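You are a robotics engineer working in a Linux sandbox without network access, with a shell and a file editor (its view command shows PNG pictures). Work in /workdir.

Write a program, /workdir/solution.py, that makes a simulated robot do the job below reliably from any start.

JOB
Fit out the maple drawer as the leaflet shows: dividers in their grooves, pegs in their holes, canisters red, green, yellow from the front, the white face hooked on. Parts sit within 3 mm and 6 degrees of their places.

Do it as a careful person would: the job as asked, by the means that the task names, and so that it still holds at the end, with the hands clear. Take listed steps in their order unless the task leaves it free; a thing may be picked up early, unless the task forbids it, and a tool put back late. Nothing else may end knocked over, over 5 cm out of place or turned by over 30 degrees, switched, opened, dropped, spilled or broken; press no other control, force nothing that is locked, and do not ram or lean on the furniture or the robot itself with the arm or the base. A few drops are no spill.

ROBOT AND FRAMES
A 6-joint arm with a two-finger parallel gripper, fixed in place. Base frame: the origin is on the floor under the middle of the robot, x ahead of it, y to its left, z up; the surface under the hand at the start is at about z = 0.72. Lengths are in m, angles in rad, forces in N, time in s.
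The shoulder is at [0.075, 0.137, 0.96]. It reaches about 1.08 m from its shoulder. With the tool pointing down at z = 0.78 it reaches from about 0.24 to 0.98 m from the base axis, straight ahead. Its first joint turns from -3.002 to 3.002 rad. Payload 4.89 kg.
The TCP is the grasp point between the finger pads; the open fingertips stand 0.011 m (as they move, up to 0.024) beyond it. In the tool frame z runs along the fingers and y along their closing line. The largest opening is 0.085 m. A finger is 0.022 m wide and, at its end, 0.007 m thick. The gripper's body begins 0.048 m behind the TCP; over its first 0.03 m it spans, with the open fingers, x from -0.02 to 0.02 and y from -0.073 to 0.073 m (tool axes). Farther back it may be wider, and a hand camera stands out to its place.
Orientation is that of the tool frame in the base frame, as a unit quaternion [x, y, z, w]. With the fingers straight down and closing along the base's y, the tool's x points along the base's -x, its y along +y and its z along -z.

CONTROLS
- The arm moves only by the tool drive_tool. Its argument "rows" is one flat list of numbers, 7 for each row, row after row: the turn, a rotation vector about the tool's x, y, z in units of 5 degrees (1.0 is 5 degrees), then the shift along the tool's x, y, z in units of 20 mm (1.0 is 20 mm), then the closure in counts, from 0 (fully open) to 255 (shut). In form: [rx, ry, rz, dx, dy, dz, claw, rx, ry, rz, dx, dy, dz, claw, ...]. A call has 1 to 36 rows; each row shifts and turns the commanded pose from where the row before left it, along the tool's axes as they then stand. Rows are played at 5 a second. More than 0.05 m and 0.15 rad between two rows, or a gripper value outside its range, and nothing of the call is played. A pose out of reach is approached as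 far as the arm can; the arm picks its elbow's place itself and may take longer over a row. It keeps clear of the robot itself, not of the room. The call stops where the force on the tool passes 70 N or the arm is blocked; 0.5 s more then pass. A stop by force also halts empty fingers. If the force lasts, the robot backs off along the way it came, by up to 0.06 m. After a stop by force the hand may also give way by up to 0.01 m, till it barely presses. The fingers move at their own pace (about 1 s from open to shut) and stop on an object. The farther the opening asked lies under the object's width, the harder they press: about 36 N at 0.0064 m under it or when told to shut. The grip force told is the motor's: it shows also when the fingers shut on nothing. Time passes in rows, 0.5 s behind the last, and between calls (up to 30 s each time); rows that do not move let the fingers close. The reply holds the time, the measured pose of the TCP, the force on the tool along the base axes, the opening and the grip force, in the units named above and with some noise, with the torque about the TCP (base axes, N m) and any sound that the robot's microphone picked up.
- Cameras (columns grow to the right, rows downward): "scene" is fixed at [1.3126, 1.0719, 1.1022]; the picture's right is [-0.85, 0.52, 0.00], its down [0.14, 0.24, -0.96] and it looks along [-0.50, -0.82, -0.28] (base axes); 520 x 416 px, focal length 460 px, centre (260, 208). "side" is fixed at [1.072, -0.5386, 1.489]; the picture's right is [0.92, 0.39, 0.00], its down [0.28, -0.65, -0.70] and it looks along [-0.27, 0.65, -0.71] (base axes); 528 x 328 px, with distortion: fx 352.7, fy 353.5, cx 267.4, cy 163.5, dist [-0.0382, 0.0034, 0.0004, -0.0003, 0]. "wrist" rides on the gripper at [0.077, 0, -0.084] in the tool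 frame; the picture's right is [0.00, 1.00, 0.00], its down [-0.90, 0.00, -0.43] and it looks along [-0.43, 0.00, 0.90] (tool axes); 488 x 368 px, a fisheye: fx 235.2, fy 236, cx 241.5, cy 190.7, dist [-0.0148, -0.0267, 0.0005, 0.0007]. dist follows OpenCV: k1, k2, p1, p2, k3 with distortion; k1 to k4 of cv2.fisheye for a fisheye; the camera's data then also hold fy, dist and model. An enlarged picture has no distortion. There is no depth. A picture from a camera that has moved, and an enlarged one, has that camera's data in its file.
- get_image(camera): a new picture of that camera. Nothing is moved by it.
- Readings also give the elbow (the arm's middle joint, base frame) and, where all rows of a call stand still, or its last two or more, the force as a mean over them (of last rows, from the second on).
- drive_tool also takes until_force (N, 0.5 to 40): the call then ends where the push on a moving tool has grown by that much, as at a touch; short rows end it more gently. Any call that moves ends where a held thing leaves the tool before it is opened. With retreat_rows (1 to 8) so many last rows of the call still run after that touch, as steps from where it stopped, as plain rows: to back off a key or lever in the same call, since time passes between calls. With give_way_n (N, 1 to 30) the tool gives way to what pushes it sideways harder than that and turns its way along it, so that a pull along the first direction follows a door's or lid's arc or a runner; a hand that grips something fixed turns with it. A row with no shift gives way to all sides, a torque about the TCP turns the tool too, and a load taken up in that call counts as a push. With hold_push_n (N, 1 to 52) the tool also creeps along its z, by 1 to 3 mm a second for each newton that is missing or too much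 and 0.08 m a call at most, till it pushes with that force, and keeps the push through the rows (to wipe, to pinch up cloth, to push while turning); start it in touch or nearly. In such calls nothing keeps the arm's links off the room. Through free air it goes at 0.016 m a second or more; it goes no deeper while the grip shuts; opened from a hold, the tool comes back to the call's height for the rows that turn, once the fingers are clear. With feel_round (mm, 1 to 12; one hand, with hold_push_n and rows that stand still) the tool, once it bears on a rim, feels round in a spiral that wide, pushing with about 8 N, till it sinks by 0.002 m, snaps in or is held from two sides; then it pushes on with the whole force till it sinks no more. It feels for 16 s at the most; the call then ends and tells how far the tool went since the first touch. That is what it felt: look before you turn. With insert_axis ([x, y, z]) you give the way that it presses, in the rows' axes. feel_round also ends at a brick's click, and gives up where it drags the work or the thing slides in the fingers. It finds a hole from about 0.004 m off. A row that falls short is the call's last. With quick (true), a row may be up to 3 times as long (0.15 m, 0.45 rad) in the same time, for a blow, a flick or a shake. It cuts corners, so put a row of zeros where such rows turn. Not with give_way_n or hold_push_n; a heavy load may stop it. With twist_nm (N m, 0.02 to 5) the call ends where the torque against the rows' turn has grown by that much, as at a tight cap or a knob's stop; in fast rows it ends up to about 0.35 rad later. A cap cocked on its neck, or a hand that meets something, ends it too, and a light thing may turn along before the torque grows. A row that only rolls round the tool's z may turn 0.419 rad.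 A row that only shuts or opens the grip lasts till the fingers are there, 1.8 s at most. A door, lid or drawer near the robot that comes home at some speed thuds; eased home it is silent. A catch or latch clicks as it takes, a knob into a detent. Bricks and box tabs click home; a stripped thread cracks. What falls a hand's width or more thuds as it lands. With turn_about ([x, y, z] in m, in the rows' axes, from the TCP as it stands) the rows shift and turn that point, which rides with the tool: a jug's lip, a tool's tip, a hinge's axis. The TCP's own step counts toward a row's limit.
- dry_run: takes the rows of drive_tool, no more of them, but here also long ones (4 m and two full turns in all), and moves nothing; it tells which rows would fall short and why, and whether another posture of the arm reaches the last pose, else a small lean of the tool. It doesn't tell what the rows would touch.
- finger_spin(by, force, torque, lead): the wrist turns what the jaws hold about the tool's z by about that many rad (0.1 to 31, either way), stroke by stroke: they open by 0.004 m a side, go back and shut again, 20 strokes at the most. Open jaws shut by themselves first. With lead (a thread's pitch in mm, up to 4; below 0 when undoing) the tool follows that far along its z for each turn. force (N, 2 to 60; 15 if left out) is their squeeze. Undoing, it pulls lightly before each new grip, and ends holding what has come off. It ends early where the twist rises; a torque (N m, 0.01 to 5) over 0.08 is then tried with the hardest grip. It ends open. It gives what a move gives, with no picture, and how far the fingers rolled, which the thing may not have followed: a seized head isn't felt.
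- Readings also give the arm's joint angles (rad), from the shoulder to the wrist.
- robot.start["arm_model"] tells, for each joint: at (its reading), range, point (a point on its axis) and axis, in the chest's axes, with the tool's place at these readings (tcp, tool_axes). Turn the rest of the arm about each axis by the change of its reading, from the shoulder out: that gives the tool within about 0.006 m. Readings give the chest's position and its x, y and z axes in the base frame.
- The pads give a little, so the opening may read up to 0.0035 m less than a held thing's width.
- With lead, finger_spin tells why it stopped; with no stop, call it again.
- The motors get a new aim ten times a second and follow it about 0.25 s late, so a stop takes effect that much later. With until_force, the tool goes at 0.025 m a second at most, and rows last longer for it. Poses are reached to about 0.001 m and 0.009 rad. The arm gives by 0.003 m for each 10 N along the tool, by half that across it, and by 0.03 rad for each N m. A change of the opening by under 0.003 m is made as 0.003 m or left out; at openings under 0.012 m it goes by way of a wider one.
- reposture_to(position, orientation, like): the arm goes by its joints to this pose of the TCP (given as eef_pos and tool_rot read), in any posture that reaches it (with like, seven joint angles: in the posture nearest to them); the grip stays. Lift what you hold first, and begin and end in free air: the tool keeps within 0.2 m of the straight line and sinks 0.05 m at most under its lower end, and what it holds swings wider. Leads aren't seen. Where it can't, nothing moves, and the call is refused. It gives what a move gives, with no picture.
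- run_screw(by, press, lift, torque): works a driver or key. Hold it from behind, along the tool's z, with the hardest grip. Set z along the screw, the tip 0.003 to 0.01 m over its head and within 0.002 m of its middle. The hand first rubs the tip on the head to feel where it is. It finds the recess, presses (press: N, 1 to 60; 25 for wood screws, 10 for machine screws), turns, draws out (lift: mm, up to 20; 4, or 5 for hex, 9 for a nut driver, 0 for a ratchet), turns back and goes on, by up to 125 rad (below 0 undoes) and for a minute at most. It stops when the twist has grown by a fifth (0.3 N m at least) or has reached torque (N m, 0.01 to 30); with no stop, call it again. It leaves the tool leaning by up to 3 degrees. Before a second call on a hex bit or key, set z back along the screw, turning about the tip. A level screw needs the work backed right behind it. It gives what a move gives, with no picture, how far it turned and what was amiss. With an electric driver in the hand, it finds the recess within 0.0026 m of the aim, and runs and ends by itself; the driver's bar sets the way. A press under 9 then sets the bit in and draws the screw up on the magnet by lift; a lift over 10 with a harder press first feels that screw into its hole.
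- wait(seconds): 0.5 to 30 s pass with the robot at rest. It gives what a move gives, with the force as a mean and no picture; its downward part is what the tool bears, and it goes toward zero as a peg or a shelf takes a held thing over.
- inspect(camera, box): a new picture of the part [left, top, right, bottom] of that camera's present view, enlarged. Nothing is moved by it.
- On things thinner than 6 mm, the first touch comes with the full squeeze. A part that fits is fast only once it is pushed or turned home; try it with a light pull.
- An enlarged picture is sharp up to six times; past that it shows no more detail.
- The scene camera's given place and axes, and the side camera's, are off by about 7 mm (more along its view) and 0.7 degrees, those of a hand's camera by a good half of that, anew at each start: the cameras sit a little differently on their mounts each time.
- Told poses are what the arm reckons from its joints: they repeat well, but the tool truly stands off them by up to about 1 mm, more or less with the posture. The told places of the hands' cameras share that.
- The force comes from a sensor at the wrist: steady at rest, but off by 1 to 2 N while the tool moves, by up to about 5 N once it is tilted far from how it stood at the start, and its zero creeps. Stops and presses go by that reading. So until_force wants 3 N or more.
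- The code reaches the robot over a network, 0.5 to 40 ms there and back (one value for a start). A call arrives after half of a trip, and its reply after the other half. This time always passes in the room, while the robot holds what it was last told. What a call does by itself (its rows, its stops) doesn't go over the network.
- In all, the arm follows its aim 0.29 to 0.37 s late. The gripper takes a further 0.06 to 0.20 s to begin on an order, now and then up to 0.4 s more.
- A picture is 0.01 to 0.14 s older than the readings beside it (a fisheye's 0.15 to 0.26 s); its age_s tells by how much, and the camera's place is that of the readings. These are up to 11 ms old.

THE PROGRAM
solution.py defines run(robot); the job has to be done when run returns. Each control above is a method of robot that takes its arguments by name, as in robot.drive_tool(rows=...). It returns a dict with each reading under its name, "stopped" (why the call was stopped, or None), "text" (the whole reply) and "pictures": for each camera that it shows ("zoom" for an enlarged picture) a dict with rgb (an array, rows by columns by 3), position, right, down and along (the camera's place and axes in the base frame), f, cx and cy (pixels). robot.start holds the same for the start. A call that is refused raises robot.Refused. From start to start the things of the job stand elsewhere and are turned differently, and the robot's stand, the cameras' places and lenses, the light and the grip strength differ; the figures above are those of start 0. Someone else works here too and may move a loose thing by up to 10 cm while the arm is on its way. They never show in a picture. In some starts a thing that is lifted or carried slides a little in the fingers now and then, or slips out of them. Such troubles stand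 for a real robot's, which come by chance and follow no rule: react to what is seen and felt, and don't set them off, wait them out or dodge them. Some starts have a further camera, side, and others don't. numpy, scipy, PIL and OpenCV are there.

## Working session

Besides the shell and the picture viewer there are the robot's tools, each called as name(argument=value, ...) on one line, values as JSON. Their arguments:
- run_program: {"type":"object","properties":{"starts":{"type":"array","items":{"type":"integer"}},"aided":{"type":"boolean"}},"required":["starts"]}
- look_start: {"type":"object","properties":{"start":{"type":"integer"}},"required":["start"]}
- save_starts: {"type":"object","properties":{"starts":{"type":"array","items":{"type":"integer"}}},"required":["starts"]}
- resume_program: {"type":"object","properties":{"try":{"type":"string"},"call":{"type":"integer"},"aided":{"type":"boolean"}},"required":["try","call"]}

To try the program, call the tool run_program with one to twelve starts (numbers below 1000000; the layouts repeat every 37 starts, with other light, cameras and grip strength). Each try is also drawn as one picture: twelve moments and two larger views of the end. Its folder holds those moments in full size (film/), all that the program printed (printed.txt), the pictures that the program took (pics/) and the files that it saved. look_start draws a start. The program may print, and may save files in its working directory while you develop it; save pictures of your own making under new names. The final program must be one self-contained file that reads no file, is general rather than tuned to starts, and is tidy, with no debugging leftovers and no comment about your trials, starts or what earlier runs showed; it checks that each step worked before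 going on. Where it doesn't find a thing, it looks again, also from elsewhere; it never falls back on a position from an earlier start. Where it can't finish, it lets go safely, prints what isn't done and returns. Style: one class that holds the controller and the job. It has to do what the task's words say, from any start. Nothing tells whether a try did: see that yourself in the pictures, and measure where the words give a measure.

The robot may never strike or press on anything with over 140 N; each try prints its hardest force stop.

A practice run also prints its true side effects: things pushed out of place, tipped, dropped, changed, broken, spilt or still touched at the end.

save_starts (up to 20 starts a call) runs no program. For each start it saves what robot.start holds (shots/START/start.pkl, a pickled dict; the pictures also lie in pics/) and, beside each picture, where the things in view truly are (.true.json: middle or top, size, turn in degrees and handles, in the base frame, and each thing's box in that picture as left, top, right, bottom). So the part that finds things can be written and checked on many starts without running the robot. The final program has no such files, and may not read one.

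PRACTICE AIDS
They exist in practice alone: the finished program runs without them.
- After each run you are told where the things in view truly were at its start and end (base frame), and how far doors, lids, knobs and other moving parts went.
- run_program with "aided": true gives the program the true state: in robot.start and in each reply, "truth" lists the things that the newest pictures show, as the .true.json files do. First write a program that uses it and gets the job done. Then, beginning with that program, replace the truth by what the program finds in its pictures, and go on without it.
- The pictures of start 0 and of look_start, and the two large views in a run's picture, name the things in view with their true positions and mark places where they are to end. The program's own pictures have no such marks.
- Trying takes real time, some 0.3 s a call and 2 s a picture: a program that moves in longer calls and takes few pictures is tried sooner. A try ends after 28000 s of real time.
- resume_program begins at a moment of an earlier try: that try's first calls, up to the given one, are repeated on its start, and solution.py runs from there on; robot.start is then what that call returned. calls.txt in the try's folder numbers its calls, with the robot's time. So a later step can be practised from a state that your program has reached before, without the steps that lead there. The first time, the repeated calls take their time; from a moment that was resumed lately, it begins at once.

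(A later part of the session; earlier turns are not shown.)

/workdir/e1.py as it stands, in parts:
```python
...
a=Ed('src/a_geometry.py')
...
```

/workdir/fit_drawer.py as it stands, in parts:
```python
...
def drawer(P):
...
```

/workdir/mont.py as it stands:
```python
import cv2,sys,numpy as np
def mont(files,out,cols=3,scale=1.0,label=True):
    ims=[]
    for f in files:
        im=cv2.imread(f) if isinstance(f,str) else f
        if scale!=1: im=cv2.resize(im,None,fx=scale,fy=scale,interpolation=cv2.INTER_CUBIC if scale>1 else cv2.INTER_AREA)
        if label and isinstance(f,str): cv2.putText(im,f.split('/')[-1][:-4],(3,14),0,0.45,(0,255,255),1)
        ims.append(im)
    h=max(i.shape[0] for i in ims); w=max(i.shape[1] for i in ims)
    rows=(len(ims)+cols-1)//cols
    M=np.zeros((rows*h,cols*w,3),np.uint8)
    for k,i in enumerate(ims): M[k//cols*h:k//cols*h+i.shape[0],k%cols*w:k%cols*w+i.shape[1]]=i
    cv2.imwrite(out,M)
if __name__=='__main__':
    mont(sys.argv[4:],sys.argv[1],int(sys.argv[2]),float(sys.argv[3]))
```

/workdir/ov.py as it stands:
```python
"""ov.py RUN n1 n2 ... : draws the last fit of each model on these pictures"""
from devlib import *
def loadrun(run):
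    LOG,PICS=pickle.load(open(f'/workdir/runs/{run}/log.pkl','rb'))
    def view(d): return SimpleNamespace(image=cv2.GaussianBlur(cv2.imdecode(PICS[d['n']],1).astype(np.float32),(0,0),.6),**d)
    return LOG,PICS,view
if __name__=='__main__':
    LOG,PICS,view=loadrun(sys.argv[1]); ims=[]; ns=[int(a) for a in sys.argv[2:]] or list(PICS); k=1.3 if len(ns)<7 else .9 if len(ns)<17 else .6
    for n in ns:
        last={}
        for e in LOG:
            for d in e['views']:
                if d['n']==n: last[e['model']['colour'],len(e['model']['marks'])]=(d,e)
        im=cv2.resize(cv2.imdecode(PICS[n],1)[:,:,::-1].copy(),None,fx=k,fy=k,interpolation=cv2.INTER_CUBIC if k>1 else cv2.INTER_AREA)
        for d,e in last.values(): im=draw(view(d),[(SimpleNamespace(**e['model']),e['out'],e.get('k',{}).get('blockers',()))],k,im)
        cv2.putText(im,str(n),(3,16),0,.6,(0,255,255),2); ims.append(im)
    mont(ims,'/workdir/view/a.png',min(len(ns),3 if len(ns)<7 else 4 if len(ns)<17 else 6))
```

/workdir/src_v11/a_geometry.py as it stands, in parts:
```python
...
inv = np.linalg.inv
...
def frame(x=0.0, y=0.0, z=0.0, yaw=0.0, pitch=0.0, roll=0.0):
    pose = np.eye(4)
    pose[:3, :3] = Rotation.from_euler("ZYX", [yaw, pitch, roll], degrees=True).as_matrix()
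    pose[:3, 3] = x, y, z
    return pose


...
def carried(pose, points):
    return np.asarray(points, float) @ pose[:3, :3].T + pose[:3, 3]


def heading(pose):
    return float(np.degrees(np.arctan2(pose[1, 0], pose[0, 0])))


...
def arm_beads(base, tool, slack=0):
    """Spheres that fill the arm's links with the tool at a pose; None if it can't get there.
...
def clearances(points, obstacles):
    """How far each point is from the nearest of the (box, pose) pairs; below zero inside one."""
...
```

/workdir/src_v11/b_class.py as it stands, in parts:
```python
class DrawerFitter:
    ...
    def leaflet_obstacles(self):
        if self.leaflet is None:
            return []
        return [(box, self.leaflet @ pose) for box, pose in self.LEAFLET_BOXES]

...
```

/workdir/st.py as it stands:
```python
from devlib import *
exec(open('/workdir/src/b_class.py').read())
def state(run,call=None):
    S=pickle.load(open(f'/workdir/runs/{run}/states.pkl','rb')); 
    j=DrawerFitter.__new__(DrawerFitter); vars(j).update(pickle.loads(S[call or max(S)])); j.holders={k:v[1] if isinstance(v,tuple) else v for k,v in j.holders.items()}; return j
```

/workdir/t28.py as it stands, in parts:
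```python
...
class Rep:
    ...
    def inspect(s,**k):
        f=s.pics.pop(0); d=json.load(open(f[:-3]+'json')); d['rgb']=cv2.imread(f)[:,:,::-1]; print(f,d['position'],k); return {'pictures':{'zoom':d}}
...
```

```bash
cd /workdir && grep -v "    fit\|scan" runs/038_start60/dev.txt | cut -c1-175 | head -150
```

```text
STATE 283
> fit_part peg 4 t480
STATE 283
> make_room peg 4 t480
> drag peg 4 t480
  #284 t490.3 1r [688.8 -73.6 840. ] F [1.18, -0.96, -0.88] T [0.12, 0.18, -0.07] w0.0 
  #285 t495.2 21r [688.2 -83.5 780.1] F [-1.14, 1.49, 0.31] T [-0.29, -0.14, -0.16] w0.0 
  #286 t497.8 12r until_force=3 [688.3 -83.4 756.7] F [-1.4, 0.8, 0.7] T [-0.17, -0.14, -0.17] w0.0 stopped in row 10: the force on the tool changed by as much as was ask
  #287 t499.1 3r [688.3 -83.4 756.5] F [-2.44, 1.66, 5.64] T [-0.12, -0.17, -0.17] w0.0 
  #288 t501.0 6r until_force=15 [673.  -79.8 754.8] F [-1.27, 1.31, 0.72] T [-0.23, -0.14, -0.17] w0.0 
  #289 t502.6 5r [673.2 -80.  779.5] F [-1.63, 1.94, -0.17] T [-0.25, -0.14, -0.18] w0.0 
  dragged (687.71 -83.64 754.83|-163.77 13.20 141.89) [-14.   4.]
> locate peg 4 t503
STATE 289
> find_strayed peg 4 t503
  #290 t504.3 5r [672.8 -79.4 890. ] F [-2.07, 1.62, 0.24] T [-0.13, -0.22, -0.23] w0.0 
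  #291 t506.8 9r [ 677.9 -136.7  955.1] F [0.5, 0.47, -0.51] T [-0.13, 0.08, -0.04] w84.8 
  #293 t510.2 13r [ 764.6 -125.2  948.1] F [-0.88, 0.72, 0.2] T [-0.08, -0.1, 0.02] w84.8 
  #295 t512.1 6r [663.2 -89.7 955. ] F [0.87, -0.76, -0.96] T [0.11, 0.14, -0.02] w84.8 
  #297 t515.2 12r [704.1 -63.1 955.1] F [0.21, -0.6, -0.66] T [0.07, 0.03, -0.02] w84.8 
  hunt [292, 294, 296, 298] [0.95, 0.93, -0.01, -0.03] (672.53 -29.69 727.18|19.99 8.20 88.70) 2s
> study peg 4 t515
  #299 t522.9 23r [689.  -60.2 840.4] F [-0.18, 0.83, -0.65] T [-0.12, -0.05, -0.06] w84.8 
  #301 t526.2 13r [745.5 -82.2 822. ] F [-0.73, 0.63, 0.07] T [-0.07, -0.11, 0.0] w84.8 
  #303 t528.1 6r [703.5 -68.3 839.5] F [0.67, -0.47, -0.69] T [0.03, 0.11, -0.04] w84.8 
  #305 t531.5 13r [686.4 -72.3 840.4] F [0.6, -0.62, -1.22] T [0.02, 0.1, -0.04] w84.8 
  hunt [300, 302, 304, 306] [0.87, 0.78] (699.22 -101.88 727.99|-159.70 -19.27 91.60) 2s
  flip q0.70 (699.32 -101.84 728.00|-154.26 73.17 95.04)
  CHECK peg 4 True rel [-128. -151.    7.] tilt 91 | walnut cup peg err [ 1.5 -0.  -0.8] tilt 90
STATE 306
> make_room peg 4 t532
> drag peg 4 t532
  #307 t541.8 1r [686.5 -72.2 840.4] F [0.73, -0.62, -1.35] T [0.07, 0.1, -0.02] w0.0 
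  #308 t546.8 21r [685.6 -81.6 779.2] F [-0.3, 0.97, 0.24] T [-0.22, -0.06, -0.09] w0.0 
  #309 t549.2 12r until_force=3 [686.1 -81.8 757. ] F [-1.3, 1.3, 0.9] T [-0.21, -0.13, -0.17] w0.0 stopped in row 10: the force on the tool changed by as much as was ask
  #310 t550.5 3r [686.1 -81.9 756.9] F [-2.26, 2.12, 5.18] T [-0.13, -0.14, -0.17] w0.0 
  #311 t552.4 6r until_force=15 [675.4 -92.6 755.1] F [-1.5, 2.64, 1.19] T [-0.23, -0.13, -0.17] w0.0 
  #312 t554.1 5r [675.3 -92.7 779.8] F [-0.87, 1.33, 0.3] T [-0.21, -0.06, -0.1] w0.0 
  dragged (685.55 -81.87 754.31|-163.66 13.29 141.92) [-11. -11.]
> locate peg 4 t554
STATE 312
> find_strayed peg 4 t554
  #313 t555.8 5r [675.7 -92.7 889.9] F [-1.42, 1.15, 0.32] T [-0.07, -0.1, -0.13] w0.0 
  #314 t558.3 9r [ 676.6 -135.   955.4] F [0.64, 0.6, -0.75] T [-0.1, 0.09, -0.05] w84.8 
  #316 t561.6 13r [ 762.4 -123.5  947.5] F [-0.74, 0.87, 0.48] T [-0.14, -0.04, 0.02] w84.8 
  #318 t563.7 7r [661.7 -88.3 954.9] F [0.98, -0.58, -1.09] T [0.08, 0.1, -0.03] w84.8 
  #320 t567.1 13r [702.6 -62.  954.9] F [0.77, -0.71, -0.51] T [0.08, 0.16, -0.05] w84.8 
  hunt [315, 317, 319, 321] [0.94, 0.92, 0.45, -0.02] (668.84 -35.31 727.15|20.36 7.16 89.73) 2s
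> study peg 4 t567
  #322 t574.9 23r [685.7 -65.6 839.5] F [0.39, 0.55, -0.79] T [-0.08, 0.05, -0.02] w84.8 
  #324 t578.2 13r [731.4 -87.5 827.3] F [-0.05, 0.62, 0.4] T [-0.14, 0.04, 0.03] w84.8 
  #326 t580.0 5r [700.  -74.4 839. ] F [0.69, -0.53, -0.98] T [0.03, 0.07, -0.04] w84.8 
  #328 t583.3 13r [682.5 -77.6 839.8] F [0.63, -1.07, -1.3] T [0.11, 0.1, -0.02] w84.8 
  hunt [323, 325, 327, 329] [0.93, 0.89] (695.41 -107.33 727.97|-159.37 9.12 91.26) 2s
  flip q0.79 (695.43 -107.32 727.88|10.46 83.57 -100.04)
  CHECK peg 4 True rel [-131. -157.    7.] tilt 91 | walnut cup peg err [ 0.9 -0.4 -0.8] tilt 90
> take peg 4 t583
  #330 t592.4 19r [679.2 -76.7 788.8] F [0.7, 0.29, -0.52] T [-0.07, 0.07, 0.0] w79.6 
> check_place peg 4 t592
  = 1.4036001274917589 q0.87 (-0.40 0.46 -0.05|0.02 0.47 0.81)
  #332 t593.5 2r [679.4 -77.  773.5] F [0.8, 0.0, -0.7] T [-0.02, 0.11, 0.0] w79.6 
  #333 t595.6 7r until_force=5 [679.2 -76.9 742.7] F [0.5, 0.5, -0.4] T [-0.08, 0.05, -0.01] w79.6 
  #334 t597.5 1r [679.2 -76.9 742.5] F [0.53, 0.69, -0.46] T [-0.09, 0.08, -0.01] w66.5 
  #335 t599.0 4r [678.9 -77.  777.2] F [0.47, 0.3, -0.76] T [-0.07, 0.1, -0.03] w66.5 
  took cost 54 open 80 slant 1 grip (-15.63 -3.42 33.00|-60.00 -0.00 90.00) rest (-33.00 0.00 8.00|0.00 90.00 0.00)
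> set_down peg 4 t599
  #336 t603.1 16r [ 534.7 -328.6  765.4] F [-1.32, 1.17, 0.95] T [-0.31, -0.22, -0.04] w66.5 
  #337 t605.7 9r until_force=4 [ 534.7 -328.5  743.6] F [-0.9, 1.0, 1.2] T [-0.22, -0.14, -0.03] w66.5 stopped in row 9: the force on the tool changed by as much as was aske
> let_go peg 4 t606
  #338 t607.0 1r [ 534.7 -328.5  743.6] F [-1.2, 1.01, 0.91] T [-0.19, -0.22, -0.07] w82.5 
  #339 t608.5 4r [ 541.8 -341.6  785.6] F [-1.48, 1.3, 0.3] T [-0.16, -0.19, -0.07] w82.5 
  left (504.01 -341.96 728.00|29.45 90.00 0.00)
  CHECK peg 4 None rel [-282. -406.    8.] tilt 90 | walnut cup peg err [ 3.7 -5.7  0. ] tilt 90
> take peg 4 t608
  #340 t612.3 14r [ 561.2 -309.8  790.2] F [-0.5, -0.39, 0.31] T [-0.01, -0.11, 0.06] w30.4 
> check_place peg 4 t612
  = None q0.22 (0.06 8.90 -0.07|0.00 0.00 5.83)
  not taken cost 37 open 30 slant 30 grip (-20.64 0.00 50.51|0.00 -60.00 0.00) rest (0.00 0.00 0.00|0.00 0.00 0.00)
> locate peg 4 t612
STATE 341
> find_strayed peg 4 t612
  #342 t614.0 5r [ 561.3 -309.4  890.6] F [-1.07, 0.11, 0.45] T [-0.01, -0.1, 0.04] w30.4 
  #343 t616.4 8r [ 468.  -360.2  955.1] F [0.73, 0.72, -0.54] T [-0.1, 0.11, -0.05] w85.2 
  #345 t619.7 13r [ 549.5 -391.5  947.4] F [-0.93, 0.95, 0.52] T [-0.16, -0.14, 0.0] w85.2 
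  #347 t621.8 7r [ 477.3 -311.4  955. ] F [0.94, -0.66, -0.32] T [0.16, 0.14, -0.04] w85.2 
  #349 t625.1 13r [ 525.9 -308.5  955.1] F [-0.37, -0.42, -0.51] T [0.04, -0.04, 0.0] w85.2 
  hunt [344, 346, 348, 350] [0.85, 0.46, 0.46, 0.0] (567.08 -298.81 724.28|-62.05 18.60 86.04) 2s
> study peg 4 t625
  #351 t632.8 24r [ 538.7 -314.1  839.4] F [1.11, 0.06, -0.62] T [-0.02, 0.11, -0.02] w85.2 
  #353 t636.2 13r [ 578.2 -359.8  820.5] F [-0.69, 0.47, 0.09] T [-0.07, -0.13, -0.01] w85.2 
  #355 t638.3 7r [ 538.5 -321.7  839.1] F [0.66, -1.15, -0.68] T [0.11, 0.07, -0.02] w85.2 
  #357 t641.6 13r [ 530.9 -323.6  839.1] F [0.31, 0.31, -0.67] T [-0.09, 0.1, -0.01] w85.2 
  hunt [352, 354, 356, 358] [0.95, 0.76] (500.08 -336.16 727.36|119.59 0.77 90.07) 2s
  flip q0.82 (500.08 -336.33 726.97|-49.79 86.81 -79.60)
  CHECK peg 4 True rel [-286. -400.    8.] tilt 89 | walnut cup peg err [-0.3  0.1 -0.7] tilt 90
> take peg 4 t642
  #359 t649.5 23r [ 562.5 -300.7  790.7] F [-0.74, 0.01, 0.41] T [-0.03, -0.14, 0.08] w30.4 
> check_place peg 4 t650
  = 0.6653090017300974 q0.89 (0.10 0.07 0.65|-0.00 0.00 0.27)
  #361 t650.6 2r [ 561.8 -303.8  785. ] F [-0.7, -0.3, 0.6] T [0.03, -0.12, 0.04] w30.4 
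  #362 t652.2 6r until_force=5 [ 567.7 -307.4  796.7] F [-1.1, -0.5, 0.0] T [0.04, -0.14, 0.04] w30.4 stopped in row 2: the arm was blocked (forearm on something outside); 
  #363 t653.1 1r [ 567.7 -307.4  796.7] F [-1.11, -0.48, 0.0] T [0.02, -0.13, 0.04] w30.4 
  #364 t654.1 1r [ 562.5 -299.8  790.8] F [-0.6, -0.4, 0.6] T [0.05, -0.1, 0.05] w30.4 
peg 4: the fingers did not shut on the peg 4
> locate peg 4 t654
STATE 364
> find_strayed peg 4 t654
  #365 t655.8 5r [ 562.2 -299.9  890.1] F [-1.16, 0.16, 1.27] T [0.0, -0.17, 0.07] w30.4 
  #366 t658.1 8r [ 468.4 -360.7  955. ] F [0.72, -0.03, -0.68] T [0.02, 0.11, -0.02] w84.8 
  #368 t661.4 13r [ 550.1 -391.9  947.6] F [-1.21, 0.87, 0.57] T [-0.16, -0.19, -0.02] w84.8 
  #370 t663.5 7r [ 477.1 -311.7  954.9] F [0.7, -0.48, -0.66] T [0.02, 0.06, -0.05] w84.8 
  #372 t666.7 12r [ 525.8 -308.2  955.1] F [-0.02, -0.84, -0.33] T [0.1, -0.04, -0.01] w84.8 
  hunt [367, 369, 371, 373] [0.94, 0.86, 0.46, 0.0] (500.20 -336.01 729.23|124.14 67.99 95.37) 2s
> study peg 4 t667
  #374 t674.5 24r [ 539.2 -313.7  839.9] F [0.9, -0.52, -1.01] T [0.02, 0.06, -0.02] w84.8 
  #376 t677.8 13r [ 578.3 -359.2  822. ] F [-0.88, 0.85, 0.72] T [-0.13, -0.13, 0.01] w84.8 
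  #378 t680.0 7r [ 539.  -321.2  839.8] F [0.87, -0.61, -0.39] T [0.06, 0.11, -0.04] w84.8 
  #380 t683.1 12r [ 531.  -322.7  840. ] F [0.17, -0.36, -0.39] T [0.01, -0.01, 0.0] w84.8 
  hunt [375, 377, 379, 381] [0.93, 0.82] (500.05 -336.13 727.24|119.66 10.66 90.19) 2s
  flip q0.75 (500.21 -336.20 726.69|119.66 13.93 89.90)
  CHECK peg 4 True rel [-286. -400.    7.] tilt 90 | walnut cup peg err [-0.1  0.1 -1.3] tilt 90
> take peg 4 t683
  #382 t691.1 23r [ 563.  -300.3  790.5] F [-1.48, -0.16, 0.61] T [0.02, -0.23, 0.09] w30.4 
> check_place peg 4 t691
  = 0.747157126831706 q0.88 (0.15 -0.21 0.70|-0.00 0.00 0.04)
  #384 t692.6 2r [ 564.3 -304.7  786.2] F [-1.1, -0.1, -0.1] T [-0.01, -0.14, 0.07] w30.4 stopped in row 2: the arm was blocked (forearm on something outside); 
  #385 t694.6 9r until_force=5 [ 569.8 -309.7  798.6] F [-0.9, 0.0, 0.0] T [-0.02, -0.12, 0.05] w30.4 stopped in row 4: the arm was blocked (forearm on something outside); 
  #386 t695.5 1r [ 569.7 -309.8  798.4] F [-0.83, -0.06, -0.05] T [0.01, -0.12, 0.04] w30.4 
  #387 t696.4 1r [ 563.4 -300.2  790.4] F [-1.3, 0.2, 0.8] T [-0.02, -0.23, 0.1] w30.4 
peg 4: the fingers did not shut on the peg 4
> locate peg 4 t696
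STATE 387
> find_strayed peg 4 t696
  #388 t698.1 5r [ 563.4 -299.5  890.1] F [-1.31, -0.02, 0.56] T [0.03, -0.13, 0.04] w30.4 
  #389 t700.4 8r [ 465.  -354.1  954.6] F [1.11, 0.11, -0.99] T [-0.05, 0.14, -0.03] w84.8 
  #391 t703.7 13r [ 546.9 -385.2  947.5] F [-0.6, 0.66, 0.21] T [-0.14, -0.11, 0.01] w84.8 
  #393 t705.8 7r [ 473.4 -305.9  955.6] F [1.03, -0.61, -0.95] T [0.04, 0.14, -0.05] w84.8 
  #395 t709.1 13r [ 522.7 -302.2  955.2] F [0.1, -0.35, -0.72] T [0.02, 0.03, -0.02] w84.8 
  hunt [390, 392, 394, 396] [1.03, 1.01, 1.01, 0.0] (500.51 -336.22 727.81|127.24 83.32 97.90) 2s
> study peg 4 t709
  #397 t717.2 25r [ 539.6 -314.6  840.1] F [0.8, 0.07, -0.39] T [-0.08, 0.03, -0.04] w84.8 
  #399 t720.5 13r [ 579.4 -359.4  821.4] F [-0.95, 0.95, -0.13] T [-0.13, -0.14, -0.02] w84.8 
  #401 t722.5 6r [ 539.2 -321.6  839.8] F [1.06, -0.62, -0.46] T [0.07, 0.1, -0.05] w84.8 
  #403 t725.6 12r [ 531.7 -322.8  839.3] F [0.26, -0.46, -0.55] T [0.03, 0.02, -0.03] w84.8 
  hunt [398, 400, 402, 404] [0.87, 0.81] (500.24 -336.28 728.21|121.09 41.61 92.07) 2s
  flip q0.70 (500.36 -336.50 728.39|121.35 40.32 92.28)
  CHECK peg 4 True rel [-286. -400.    8.] tilt 92 | walnut cup peg err [-0.  -0.1 -0.6] tilt 90
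> take peg 4 t726
  #405 t733.4 23r [ 553.8 -305.9  790.3] F [-0.86, -0.13, 0.14] T [-0.02, -0.18, 0.1] w29.9 
> check_place peg 4 t733
```

View /workdir/runs/038_start60/film.png

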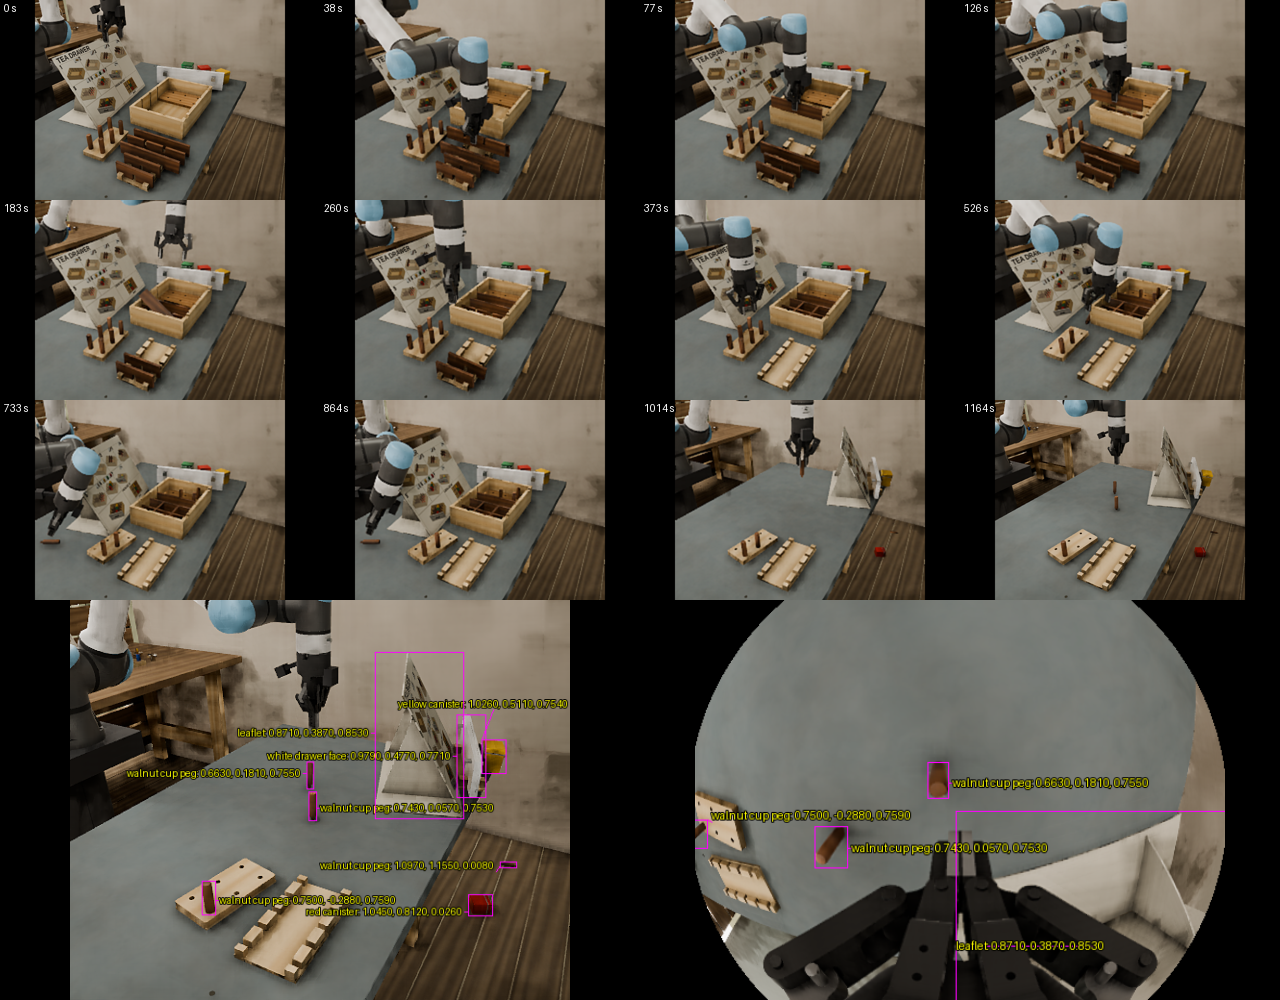

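```bash
cd /workdir && grep -v "    fit\|scan" runs/038_start60/dev.txt | cut -c1-230 | sed -n '150,330p' | grep -v "w84.8 $\|w85.2 $\|hunt\|flip"; python3 - <<'E'
import sys; sys.path.insert(0,'/workdir')
from st import *
j=state('038_start60',341); print(j.leaflet[:3,3], heading(j.leaflet), j.base, j.drawer[:3,3])
E
```

```text
> check_place peg 4 t733
  = 0.4602728244663564 q0.86 (0.10 0.20 0.28|0.01 0.00 0.31)
  #407 t735.5 2r [ 557.7 -311.8  802.3] F [-0.6, 0.2, 0.0] T [-0.04, -0.08, 0.05] w29.9 stopped in row 2: the arm was blocked (forearm on something outside); 
  #408 t738.1 12r until_force=5 [ 557.6 -315.6  802.8] F [-1.0, -0.4, -0.2] T [0.01, -0.12, 0.04] w29.9 stopped in row 7: the arm was blocked (forearm on something outside); 
  #409 t739.0 1r [ 557.6 -315.6  802.8] F [-0.98, -0.13, -0.1] T [-0.03, -0.12, 0.04] w29.9 
  #410 t739.9 1r [ 553.1 -305.2  790. ] F [-0.6, 0.1, 0.9] T [0.01, -0.17, 0.08] w29.9 
peg 4: the fingers did not shut on the peg 4
> locate peg 4 t740
STATE 410
> find_strayed peg 4 t740
  #411 t741.5 5r [ 553.3 -305.   889.8] F [-0.85, 0.03, 0.68] T [0.01, -0.15, 0.05] w29.9 
> study peg 4 t753
  CHECK peg 4 True rel [-286. -400.    7.] tilt 89 | walnut cup peg err [ 0.   0.1 -1.1] tilt 90
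> take peg 4 t770
  #428 t777.6 23r [ 562.4 -301.5  790.5] F [-0.29, -0.36, 0.24] T [0.02, -0.08, 0.02] w29.6 
> check_place peg 4 t778
  = 0.5965300669938995 q0.84 (0.12 0.31 0.33|-0.01 0.00 0.40)
  #430 t779.8 2r [ 563.5 -305.   798.5] F [-0.7, -0.1, -0.3] T [-0.03, -0.09, 0.04] w29.9 stopped in row 2: the arm was blocked (forearm on something outside); 
  #431 t781.5 11r until_force=5 [ 562.8 -308.7  788.2] F [-0.8, 0.5, -0.1] T [-0.09, -0.09, 0.07] w29.6 stopped in row 7: the arm was blocked (forearm on something outside); 
  #432 t782.4 1r [ 562.9 -308.7  788.2] F [-0.55, 0.22, -0.23] T [-0.06, -0.03, 0.06] w29.6 
  #433 t783.3 1r [ 561.6 -300.2  789.8] F [-0.7, -0.6, 0.3] T [0.05, -0.12, 0.02] w29.6 
peg 4: the fingers did not shut on the peg 4
> locate peg 4 t783
STATE 433
> find_strayed peg 4 t783
  #434 t785.0 5r [ 563.2 -300.8  888.3] F [-1.05, 0.22, 0.67] T [-0.01, -0.12, 0.04] w29.6 
  #435 t787.3 8r [ 464.6 -354.2  956. ] F [0.94, 0.41, -0.89] T [-0.04, 0.12, -0.03] w84.3 
  #437 t790.6 13r [ 546.  -385.3  947.3] F [-0.24, 0.58, -0.17] T [-0.08, -0.04, 0.0] w84.3 
  #439 t792.8 7r [ 473.  -306.2  955.4] F [1.28, -0.37, -0.75] T [0.05, 0.19, -0.06] w84.3 
  #441 t796.1 13r [ 522.7 -302.3  954.9] F [0.3, -0.61, -0.65] T [0.03, 0.0, -0.02] w84.3 
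> study peg 4 t796
  #443 t804.3 25r [ 538.4 -314.8  839.7] F [1.16, -0.26, -0.67] T [-0.02, 0.09, -0.01] w84.3 
  #445 t807.6 13r [ 577.8 -359.2  822.1] F [-0.54, 1.2, 0.1] T [-0.19, -0.11, 0.01] w84.3 
  #447 t809.7 7r [ 538.  -321.8  839.5] F [1.11, -1.22, -0.68] T [0.16, 0.09, -0.01] w84.3 
  #449 t812.9 12r [ 530.9 -323.3  839.4] F [0.56, -0.69, -0.74] T [0.07, 0.1, -0.03] w84.3 
  CHECK peg 4 True rel [-286. -400.    8.] tilt 91 | walnut cup peg err [-0.   0.  -0.1] tilt 90
> take peg 4 t813
  #451 t820.8 23r [ 563.6 -300.   789.9] F [-0.95, -0.66, 0.09] T [0.04, -0.16, 0.05] w29.9 
> check_place peg 4 t821
  = 0.13661160524725952 q0.95 (-0.09 0.10 -0.01|0.00 0.01 0.03)
  #453 t822.1 2r [ 565.4 -303.4  788.8] F [-0.7, -0.4, 0.5] T [0.03, -0.13, 0.04] w29.9 stopped in row 2: the arm was blocked (forearm on something outside); 
  #454 t823.3 9r until_force=5 [ 567.1 -306.2  789.9] F [-0.7, -0.5, -0.3] T [0.02, -0.08, 0.02] w29.9 stopped in row 4: the arm was blocked (forearm on something outside); 
  #455 t824.2 1r [ 567.2 -306.1  789.9] F [-0.79, -0.57, -0.23] T [0.03, -0.11, 0.03] w29.9 
  #456 t825.1 1r [ 562.5 -299.8  788.7] F [-0.7, -0.2, 0.2] T [0.01, -0.13, 0.04] w29.9 
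peg 4: the fingers did not shut on the peg 4
> locate peg 4 t825
STATE 456
> find_strayed peg 4 t825
  #457 t826.8 5r [ 562.4 -300.   888.5] F [-1.47, -0.36, -0.07] T [-0.02, -0.12, 0.1] w29.9 
  #458 t829.3 9r [ 465.2 -354.4  955.4] F [0.67, 0.11, -1.12] T [-0.02, 0.06, -0.04] w84.3 
  #460 t832.6 13r [ 547.  -385.5  947.3] F [-0.25, 0.82, -0.11] T [-0.14, -0.05, 0.02] w84.3 
  #462 t834.8 7r [ 473.5 -305.8  954.9] F [0.85, -0.66, -0.84] T [0.07, 0.07, -0.05] w84.3 
  #464 t837.9 12r [ 522.  -301.8  955.1] F [0.27, -0.38, -0.31] T [0.0, 0.01, -0.02] w84.3 
> study peg 4 t838
  #466 t845.8 25r [ 539.7 -313.8  839.9] F [0.97, -0.42, -1.32] T [0.06, 0.06, 0.0] w84.3 
  #468 t849.1 13r [ 578.4 -359.4  821.6] F [-0.6, 0.85, 0.0] T [-0.15, -0.09, -0.01] w84.3 
  #470 t851.2 7r [ 539.  -321.6  840.3] F [1.12, -0.64, -0.86] T [0.1, 0.11, -0.05] w84.3 
  #472 t854.4 12r [ 531.6 -322.2  839.9] F [0.44, -0.8, -0.84] T [0.05, 0.07, -0.04] w84.3 
  CHECK peg 4 True rel [-286. -400.    7.] tilt 89 | walnut cup peg err [-0.3  0.1 -1.5] tilt 90
> take peg 4 t854
  #474 t862.3 23r [ 551.3 -307.5  791.5] F [-0.55, -0.66, 0.24] T [0.05, -0.08, 0.0] w29.6 
> check_place peg 4 t862
  = 0.5276244595361859 q0.87 (0.15 -0.15 0.48|-0.00 0.00 0.18)
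  #476 t864.5 2r [ 555.6 -311.2  800.2] F [-0.4, -0.8, -0.1] T [0.06, -0.06, -0.01] w29.6 stopped in row 2: the arm was blocked (forearm on something outside); 
  #477 t866.2 11r until_force=5 [ 553.8 -314.4  789.6] F [-0.8, -0.1, 0.5] T [0.0, -0.14, 0.04] w29.6 stopped in row 7: the arm was blocked (forearm on something outside); 
  #478 t867.1 1r [ 553.9 -314.5  789.7] F [-0.86, -0.04, 0.16] T [-0.02, -0.11, 0.04] w29.6 
  #479 t868.0 1r [ 551.3 -306.5  790. ] F [-0.7, -0.4, -0.2] T [0.0, -0.1, 0.03] w29.6 
peg 4: the fingers did not shut on the peg 4
> locate peg 4 t868
STATE 479
> find_strayed peg 4 t868
  #480 t869.7 5r [ 551.4 -307.1  889.2] F [-1.15, -0.38, 0.49] T [0.08, -0.1, -0.01] w29.6 
> study peg 4 t881
  CHECK peg 4 True rel [-286. -400.    7.] tilt 89 | walnut cup peg err [-0.2 -0.  -1.1] tilt 90
> take peg 4 t897
  #497 t905.4 23r [ 562.8 -300.2  785. ] F [-1.39, -0.78, 0.96] T [0.08, -0.24, 0.07] w30.4 
> check_place peg 4 t905
  = 0.5170376101235346 q0.83 (0.09 0.17 0.48|-0.01 -0.01 0.34)
  #499 t906.5 2r [ 557.6 -303.3  773.3] F [-1.5, -0.9, 0.5] T [0.08, -0.24, 0.06] w30.4 
  #500 t908.4 6r until_force=5 [ 544.7 -310.3  748.1] F [-1.6, -0.5, 0.9] T [0.06, -0.27, 0.08] w30.4 
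  #501 t909.9 1r [ 544.7 -310.3  748. ] F [-1.52, -0.47, 1.01] T [0.06, -0.27, 0.1] w15.6 
  #502 t911.4 4r [ 544.8 -310.2  783.4] F [-1.71, -0.27, 0.06] T [-0.04, -0.15, 0.1] w15.6 
  took cost 48 open 30 slant 44 grip (-20.28 0.00 51.82|0.00 -45.00 0.00) rest (0.00 0.00 0.00|0.00 0.00 0.00)
> set_down peg 4 t911
  #503 t915.4 16r [ 474.  -335.8  793.8] F [1.08, -0.8, -1.04] T [0.05, 0.0, 0.0] w15.6 
  #504 t918.0 9r until_force=4 [ 474.4 -335.8  771.2] F [1.6, -0.8, -0.6] T [0.09, 0.0, 0.05] w15.6 stopped in row 9: the force on the tool changed by as much as was aske
> let_go peg 4 t918
  #505 t919.2 1r [ 474.4 -335.8  771.2] F [1.6, -0.78, -1.3] T [0.1, 0.02, 0.05] w31.6 
  #506 t920.7 4r [ 455.9 -345.9  808.7] F [1.0, -0.5, -1.32] T [0.11, -0.01, 0.01] w31.6 
  left (492.75 -325.73 720.00|29.78 0.00 0.00)
  CHECK peg 4 None rel [-322. -406.   33.] tilt 0 | walnut cup peg err [1.7 0.3 0. ] tilt 0
> take peg 4 t921
  #507 t923.8 12r [ 492.8 -325.5  829.3] F [0.41, -0.1, -1.0] T [-0.06, 0.06, -0.02] w31.6 
> check_place peg 4 t924
  = 1.616081587156235 q0.99 (-1.35 -0.85 -0.27|0.00 0.04 0.03)
  #509 t925.0 2r [ 491.  -325.9  813.2] F [0.0, 0.1, -0.6] T [-0.06, -0.03, -0.01] w31.6 
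  #510 t927.1 7r until_force=5 [ 491.4 -325.8  782.4] F [0.3, -0.6, -1.0] T [0.04, 0.03, -0.01] w31.6 
  #511 t928.5 1r [ 491.4 -325.9  782.4] F [0.54, -0.42, -1.05] T [0.01, 0.03, -0.01] w16.0 
  #512 t930.0 4r [ 491.2 -325.5  817.2] F [-0.09, -0.11, -0.7] T [0.0, -0.02, -0.03] w16.0 
  took cost 3 open 32 slant 0 grip (0.00 0.00 63.00|0.00 0.00 0.00) rest False
> put_in peg 4 t930
  #513 t933.8 26r [596.4 -27.8 959.7] F [1.2, 0.1, -1.8] T [-0.03, 0.12, -0.01] w16.0 stopped in row 15: the force on the tool passed its limit at 88 N (the
peg 4: the arm was stopped on its way (stopped in row 15: the force on the tool passed its limit at 88 N (the readings are from after the stop); the commanded pose is now the measured one)
STATE 513
> fit_part peg 1 t934
> put_in peg 4 t934
  #514 t937.3 14r [815.4 201.2 884.1] F [-6.38, -0.85, 20.76] T [0.4, -0.63, 0.31] w16.0  heard: thud, thud, thud, thud
> sight peg 4 t937
> search_drawer t937
  #517 t938.9 4r [816.8 200.6 934.2] F [-0.52, -0.21, -0.56] T [-0.01, 0.0, 0.05] w16.0  heard: thud
  #518 t940.8 6r [ 819.    80.3 1018. ] F [-0.15, -0.23, -0.64] T [-0.03, 0.0, -0.02] w16.0 
  #520 t943.7 9r [853.6 152.7 968.1] F [0.28, -1.04, -0.69] T [-0.04, 0.04, -0.01] w16.0 
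  #522 t948.0 16r [795.8  10.  968.3] F [0.53, -0.53, -0.78] T [0.07, 0.07, -0.01] w16.0 
  #524 t950.9 9r [ 719.7   78.9 1105.2] F [0.07, -0.12, -0.53] T [0.01, 0.02, -0.03] w16.0 
peg 1: the drawer was not found
STATE 525
> fit_part peg 2 t951
> put_in peg 4 t951
  #526 t953.8 9r [817.5 203.3 891.8] F [-1.67, -5.63, 27.67] T [1.38, -0.77, -0.4] w16.0 
> sight peg 4 t954
> search_drawer t954
  #529 t955.5 4r [818.7 203.6 935.4] F [0.79, -0.2, -0.43] T [-0.01, 0.15, -0.03] w16.0 
  #530 t957.3 6r [ 819.1   80.8 1016.9] F [0.55, -0.5, -0.07] T [-0.01, 0.08, -0.03] w16.0 
  #532 t960.2 9r [853.2 153.  969.4] F [0.85, -0.09, -0.55] T [-0.02, 0.09, -0.02] w16.0 
  #534 t964.6 16r [796.    9.7 968.6] F [0.6, -0.18, -0.45] T [-0.03, 0.08, -0.02] w16.0 
  #536 t967.4 9r [ 720.1   78.4 1105.3] F [0.17, -0.13, -0.7] T [0.02, 0.07, -0.02] w16.0 
peg 2: the drawer was not found
STATE 537
> fit_part peg 3 t967
> put_in peg 4 t967
  #538 t970.5 9r [814.2 203.7 876.2] F [-0.96, -1.85, 4.32] T [0.02, -0.08, 0.0] w16.0 
> sight peg 4 t970
> search_drawer t970
  #541 t972.1 4r [814.4 203.5 936.3] F [-0.07, 0.14, -0.21] T [-0.03, 0.01, -0.03] w16.0 
  #542 t974.0 6r [ 819.    80.7 1017.7] F [0.26, -0.09, -0.13] T [-0.07, 0.09, -0.02] w16.0 
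  #544 t976.9 9r [853.1 152.5 968.7] F [0.85, -0.2, -0.48] T [0.04, 0.11, -0.02] w16.0 
  #546 t981.1 16r [796.5   9.8 969.2] F [0.73, -0.3, -0.75] T [-0.04, 0.12, -0.03] w15.6 
  #548 t984.0 9r [ 719.6   78.1 1105. ] F [0.14, 0.01, -0.64] T [-0.05, 0.08, -0.04] w15.6 
peg 3: the drawer was not found
STATE 549
> fit_part peg 4 t984
> put_in peg 4 t984
  #550 t986.8 9r [813.8 203.6 876. ] F [-0.27, -0.12, -0.13] T [0.08, -0.18, -0.03] w15.6 
> sight peg 4 t987
> search_drawer t987
  #553 t988.5 4r [814.1 204.1 936.2] F [0.01, -0.67, -0.73] T [0.07, 0.03, -0.04] w15.6 
  #554 t990.4 6r [ 819.    80.7 1017.7] F [0.11, -0.16, -0.23] T [-0.1, 0.02, -0.03] w15.6 
  #556 t993.2 9r [853.5 152.8 968.7] F [0.64, -0.68, -0.27] T [0.1, 0.08, -0.02] w15.6 
  #558 t997.5 16r [796.6  10.3 968.9] F [0.36, -0.47, -0.46] T [0.06, 0.03, -0.03] w15.6 
  #560 t1000.3 9r [ 719.7   79.4 1104.9] F [0.17, 0.25, -0.27] T [-0.07, 0.03, -0.04] w15.6 
peg 4: the drawer was not found
> put_in peg 4 t1000
  #562 t1003.2 9r [814.7 203.9 877.7] F [0.04, -0.49, -0.65] T [0.03, -0.1, -0.01] w15.6 
[502.35  19.78 720.87] 6.601583316511357 [ 60.1   0.  959.8] [815.29  80.12 719.8 ]
```

```bash
cd /workdir && grep -l "arm was blocked" runs/*/dev.txt runs/*/printed.txt 2>/dev/null | tr '\n' ' '; echo; grep -h "arm was blocked" runs/0[2-3]*/dev.txt | cut -c1-220 | tail -40; ls runs/038_start60 runs/038_start60/film; sed -n 1,5p runs/038_start60/calls.txt | cut -c1-300
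```

```text
runs/020_start16/dev.txt runs/038_start60/dev.txt 
  #273 t398.1 6r until_force=5 [938.9 595.1 815.2] F [0.1, 1.3, 0.1] T [-0.13, -0.01, -0.08] w85.1 stopped in row 6: the arm was blocked (forearm on something outside); 
  #282 t410.1 6r until_force=5 [940.9 594.3 814. ] F [-0.1, 1.0, -0.1] T [-0.1, -0.05, -0.07] w85.1 stopped in row 6: the arm was blocked (forearm on something outside); 
  #291 t422.1 6r until_force=5 [940.  594.4 815.4] F [0.2, 0.8, -0.1] T [-0.08, -0.04, -0.04] w85.1 stopped in row 6: the arm was blocked (forearm on something outside); 
  #300 t433.9 6r until_force=5 [940.  594.3 813.9] F [0.3, 0.9, 0.3] T [-0.09, 0.0, -0.04] w85.1 stopped in row 6: the arm was blocked (forearm on something outside); 
  #309 t445.8 6r until_force=5 [940.7 594.6 814.6] F [-0.1, 1.0, -0.3] T [-0.09, -0.08, -0.06] w85.1 stopped in row 6: the arm was blocked (forearm on something outside); 
  #318 t457.7 6r until_force=5 [939.7 595.3 812.4] F [-0.1, 1.2, -0.2] T [-0.11, -0.08, -0.07] w85.1 stopped in row 6: the arm was blocked (forearm on something outside); 
  #327 t469.5 6r until_force=5 [939.7 594.4 814.6] F [0.0, 0.7, 0.2] T [-0.07, -0.04, -0.03] w85.1 stopped in row 6: the arm was blocked (forearm on something outside); 
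  #336 t481.3 6r until_force=5 [940.1 594.4 814.2] F [0.0, 1.2, 0.4] T [-0.12, -0.01, -0.08] w85.1 stopped in row 6: the arm was blocked (forearm on something outside); 
  #345 t493.2 6r until_force=5 [939.9 594.1 811. ] F [-0.4, 1.2, -0.2] T [-0.12, -0.11, -0.09] w85.1 stopped in row 6: the arm was blocked (forearm on something outside); 
  #362 t652.2 6r until_force=5 [ 567.7 -307.4  796.7] F [-1.1, -0.5, 0.0] T [0.04, -0.14, 0.04] w30.4 stopped in row 2: the arm was blocked (forearm on something outside); 
  #384 t692.6 2r [ 564.3 -304.7  786.2] F [-1.1, -0.1, -0.1] T [-0.01, -0.14, 0.07] w30.4 stopped in row 2: the arm was blocked (forearm on something outside); 
  #385 t694.6 9r until_force=5 [ 569.8 -309.7  798.6] F [-0.9, 0.0, 0.0] T [-0.02, -0.12, 0.05] w30.4 stopped in row 4: the arm was blocked (forearm on something outside); 
  #407 t735.5 2r [ 557.7 -311.8  802.3] F [-0.6, 0.2, 0.0] T [-0.04, -0.08, 0.05] w29.9 stopped in row 2: the arm was blocked (forearm on something outside); 
  #408 t738.1 12r until_force=5 [ 557.6 -315.6  802.8] F [-1.0, -0.4, -0.2] T [0.01, -0.12, 0.04] w29.9 stopped in row 7: the arm was blocked (forearm on something outside); 
  #430 t779.8 2r [ 563.5 -305.   798.5] F [-0.7, -0.1, -0.3] T [-0.03, -0.09, 0.04] w29.9 stopped in row 2: the arm was blocked (forearm on something outside); 
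  #431 t781.5 11r until_force=5 [ 562.8 -308.7  788.2] F [-0.8, 0.5, -0.1] T [-0.09, -0.09, 0.07] w29.6 stopped in row 7: the arm was blocked (forearm on something outside); 
  #453 t822.1 2r [ 565.4 -303.4  788.8] F [-0.7, -0.4, 0.5] T [0.03, -0.13, 0.04] w29.9 stopped in row 2: the arm was blocked (forearm on something outside); 
  #454 t823.3 9r until_force=5 [ 567.1 -306.2  789.9] F [-0.7, -0.5, -0.3] T [0.02, -0.08, 0.02] w29.9 stopped in row 4: the arm was blocked (forearm on something outside); 
  #476 t864.5 2r [ 555.6 -311.2  800.2] F [-0.4, -0.8, -0.1] T [0.06, -0.06, -0.01] w29.6 stopped in row 2: the arm was blocked (forearm on something outside); 
  #477 t866.2 11r until_force=5 [ 553.8 -314.4  789.6] F [-0.8, -0.1, 0.5] T [0.0, -0.14, 0.04] w29.6 stopped in row 7: the arm was blocked (forearm on something outside); 
runs/038_start60:
calls.txt
dev.txt
film
film.png
log.pkl
pics
printed.txt
solution.py
states.pkl

runs/038_start60/film:
00_0s.png
01_38s.png
02_77s.png
03_126s.png
04_183s.png
05_260s.png
06_373s.png
07_526s.png
08_733s.png
09_864s.png
10_1014s.png
11_1164s.png
1 1.5 s drive_tool
2 3.4 s drive_tool
3 3.4 s inspect
4 5.1 s inspect
5 5.1 s inspect
```

```bash
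cd /workdir && export OMP_NUM_THREADS=1 OPENBLAS_NUM_THREADS=1 && cat > t44.py <<'E'
from st import *
from mont import mont
mont([cv2.imread(f'runs/038_start60/film/{n}.png') for n in ('07_526s','08_733s','09_864s','10_1014s')],'view/a.png',2)
from ov import loadrun
LOG,PICS,view=loadrun('038_start60'); V={d['n']:d for e in LOG for d in e['views']}
j=state('038_start60',341)
for n in (360,383,406,429,452,475,498):
    T=V[n]['tool']; row=''
    for dz in (0,8,16,46):
        arm=arm_beads(j.base,T@frame(z=dz)); c=clearances(arm[:,:3],j.leaflet_obstacles())-arm[:,3]; k=c.argmin()
        row+=' | %.0f at %s r%.0f'%(c[k],np.round(carried(inv(j.leaflet),arm[k,:3])),arm[k,3])
    print(n,np.round(T[:3,3]),np.round(T[:3,2],2),row)
E
python3 t44.py
```

```text
360 [ 563. -301.  791.] [-0.43 -0.24 -0.87]  | 57 at [  11. -273.  306.] r45 | 52 at [   8. -274.  299.] r45 | 48 at [  20. -256.  291.] r45 | 29 at [   7. -259.  264.] r45
383 [ 563. -300.  791.] [-0.43 -0.24 -0.87]  | 58 at [  13. -273.  306.] r45 | 54 at [   9. -274.  298.] r45 | 49 at [   6. -275.  291.] r45 | 30 at [   8. -260.  264.] r45
406 [ 554. -306.  791.] [-0.45 -0.26 -0.85]  | 54 at [   8. -274.  303.] r45 | 50 at [   4. -275.  296.] r45 | 44 at [  17. -257.  288.] r45 | 26 at [   3. -260.  262.] r45
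429 [ 563. -301.  791.] [-0.42 -0.24 -0.88]  | 56 at [   9. -274.  306.] r45 | 52 at [   5. -275.  299.] r45 | 47 at [  18. -257.  291.] r45 | 29 at [   5. -260.  264.] r45
452 [ 563. -300.  790.] [-0.45 -0.25 -0.86]  | 59 at [  17. -272.  304.] r45 | 55 at [  13. -273.  297.] r45 | 50 at [   9. -273.  289.] r45 | 31 at [  11. -258.  263.] r45
475 [ 551. -307.  792.] [-0.42 -0.24 -0.88]  | 49 at [  12. -258.  306.] r45 | 44 at [   8. -259.  299.] r45 | 39 at [   5. -259.  292.] r45 | 22 at [   9. -245.  264.] r45
498 [ 563. -300.  786.] [-0.61 -0.34 -0.72]  | 66 at [ -16. -282.  333.] r42 | 62 at [ -21. -283.  327.] r42 | 58 at [ -26. -284.  322.] r42 | 47 at [ -43. -288.  302.] r42
```

View /workdir/view/a.png

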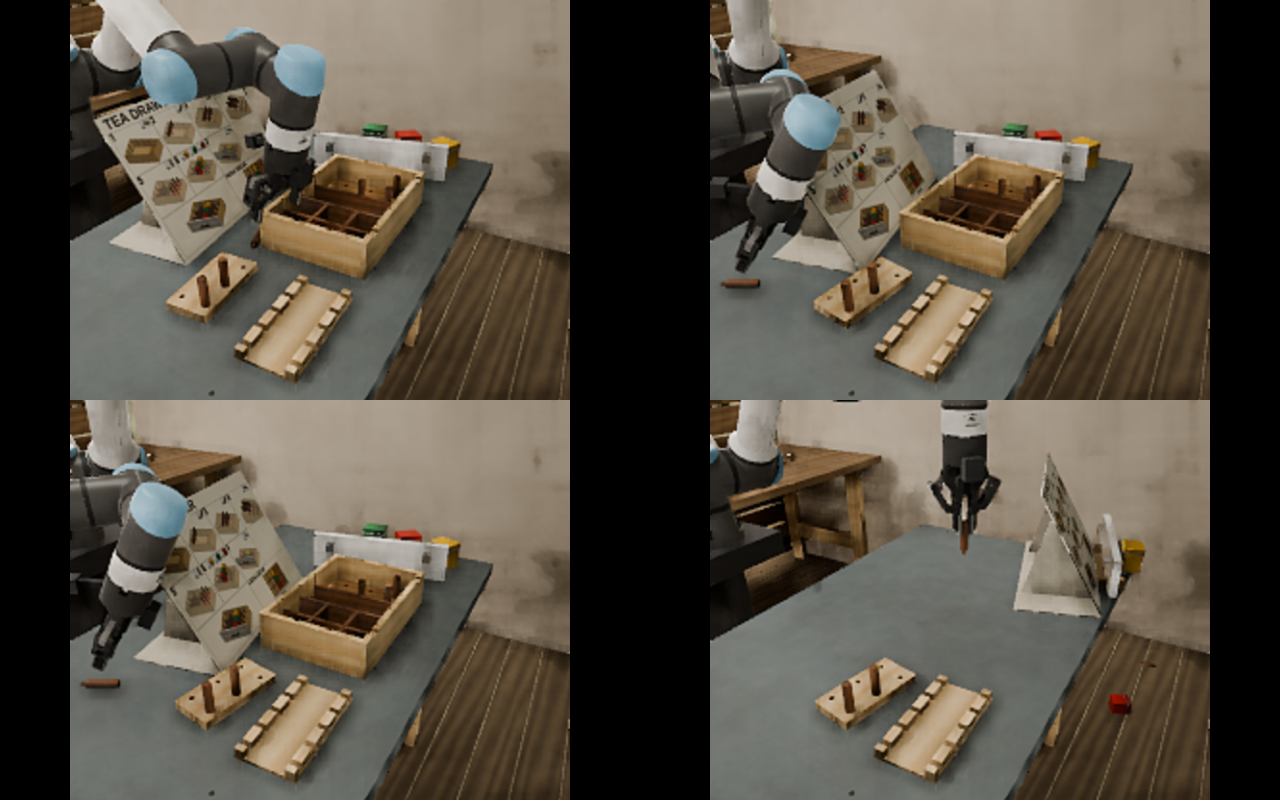

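```bash
cd /workdir && cat > solution.py <<'E'
import pickle
def run(robot):
    s=robot.start
    print({k:v for k,v in s.items() if k not in('pictures','text','truth')})
    r=robot.wait(seconds=0.5); print(r['text'])
    for cam in ('scene','side'):
        try:
            p=robot.get_image(camera=cam); print([(t['name'],t['centre'],t['yaw'],t['tilt']) for t in p['truth'] if 'leaf' in t['name'] or 'block' in t['name']])
        except robot.Refused as e: print(e)
    robot.inspect(camera='scene',box=[0,20,260,260])
E
```

```text
(no output)
```

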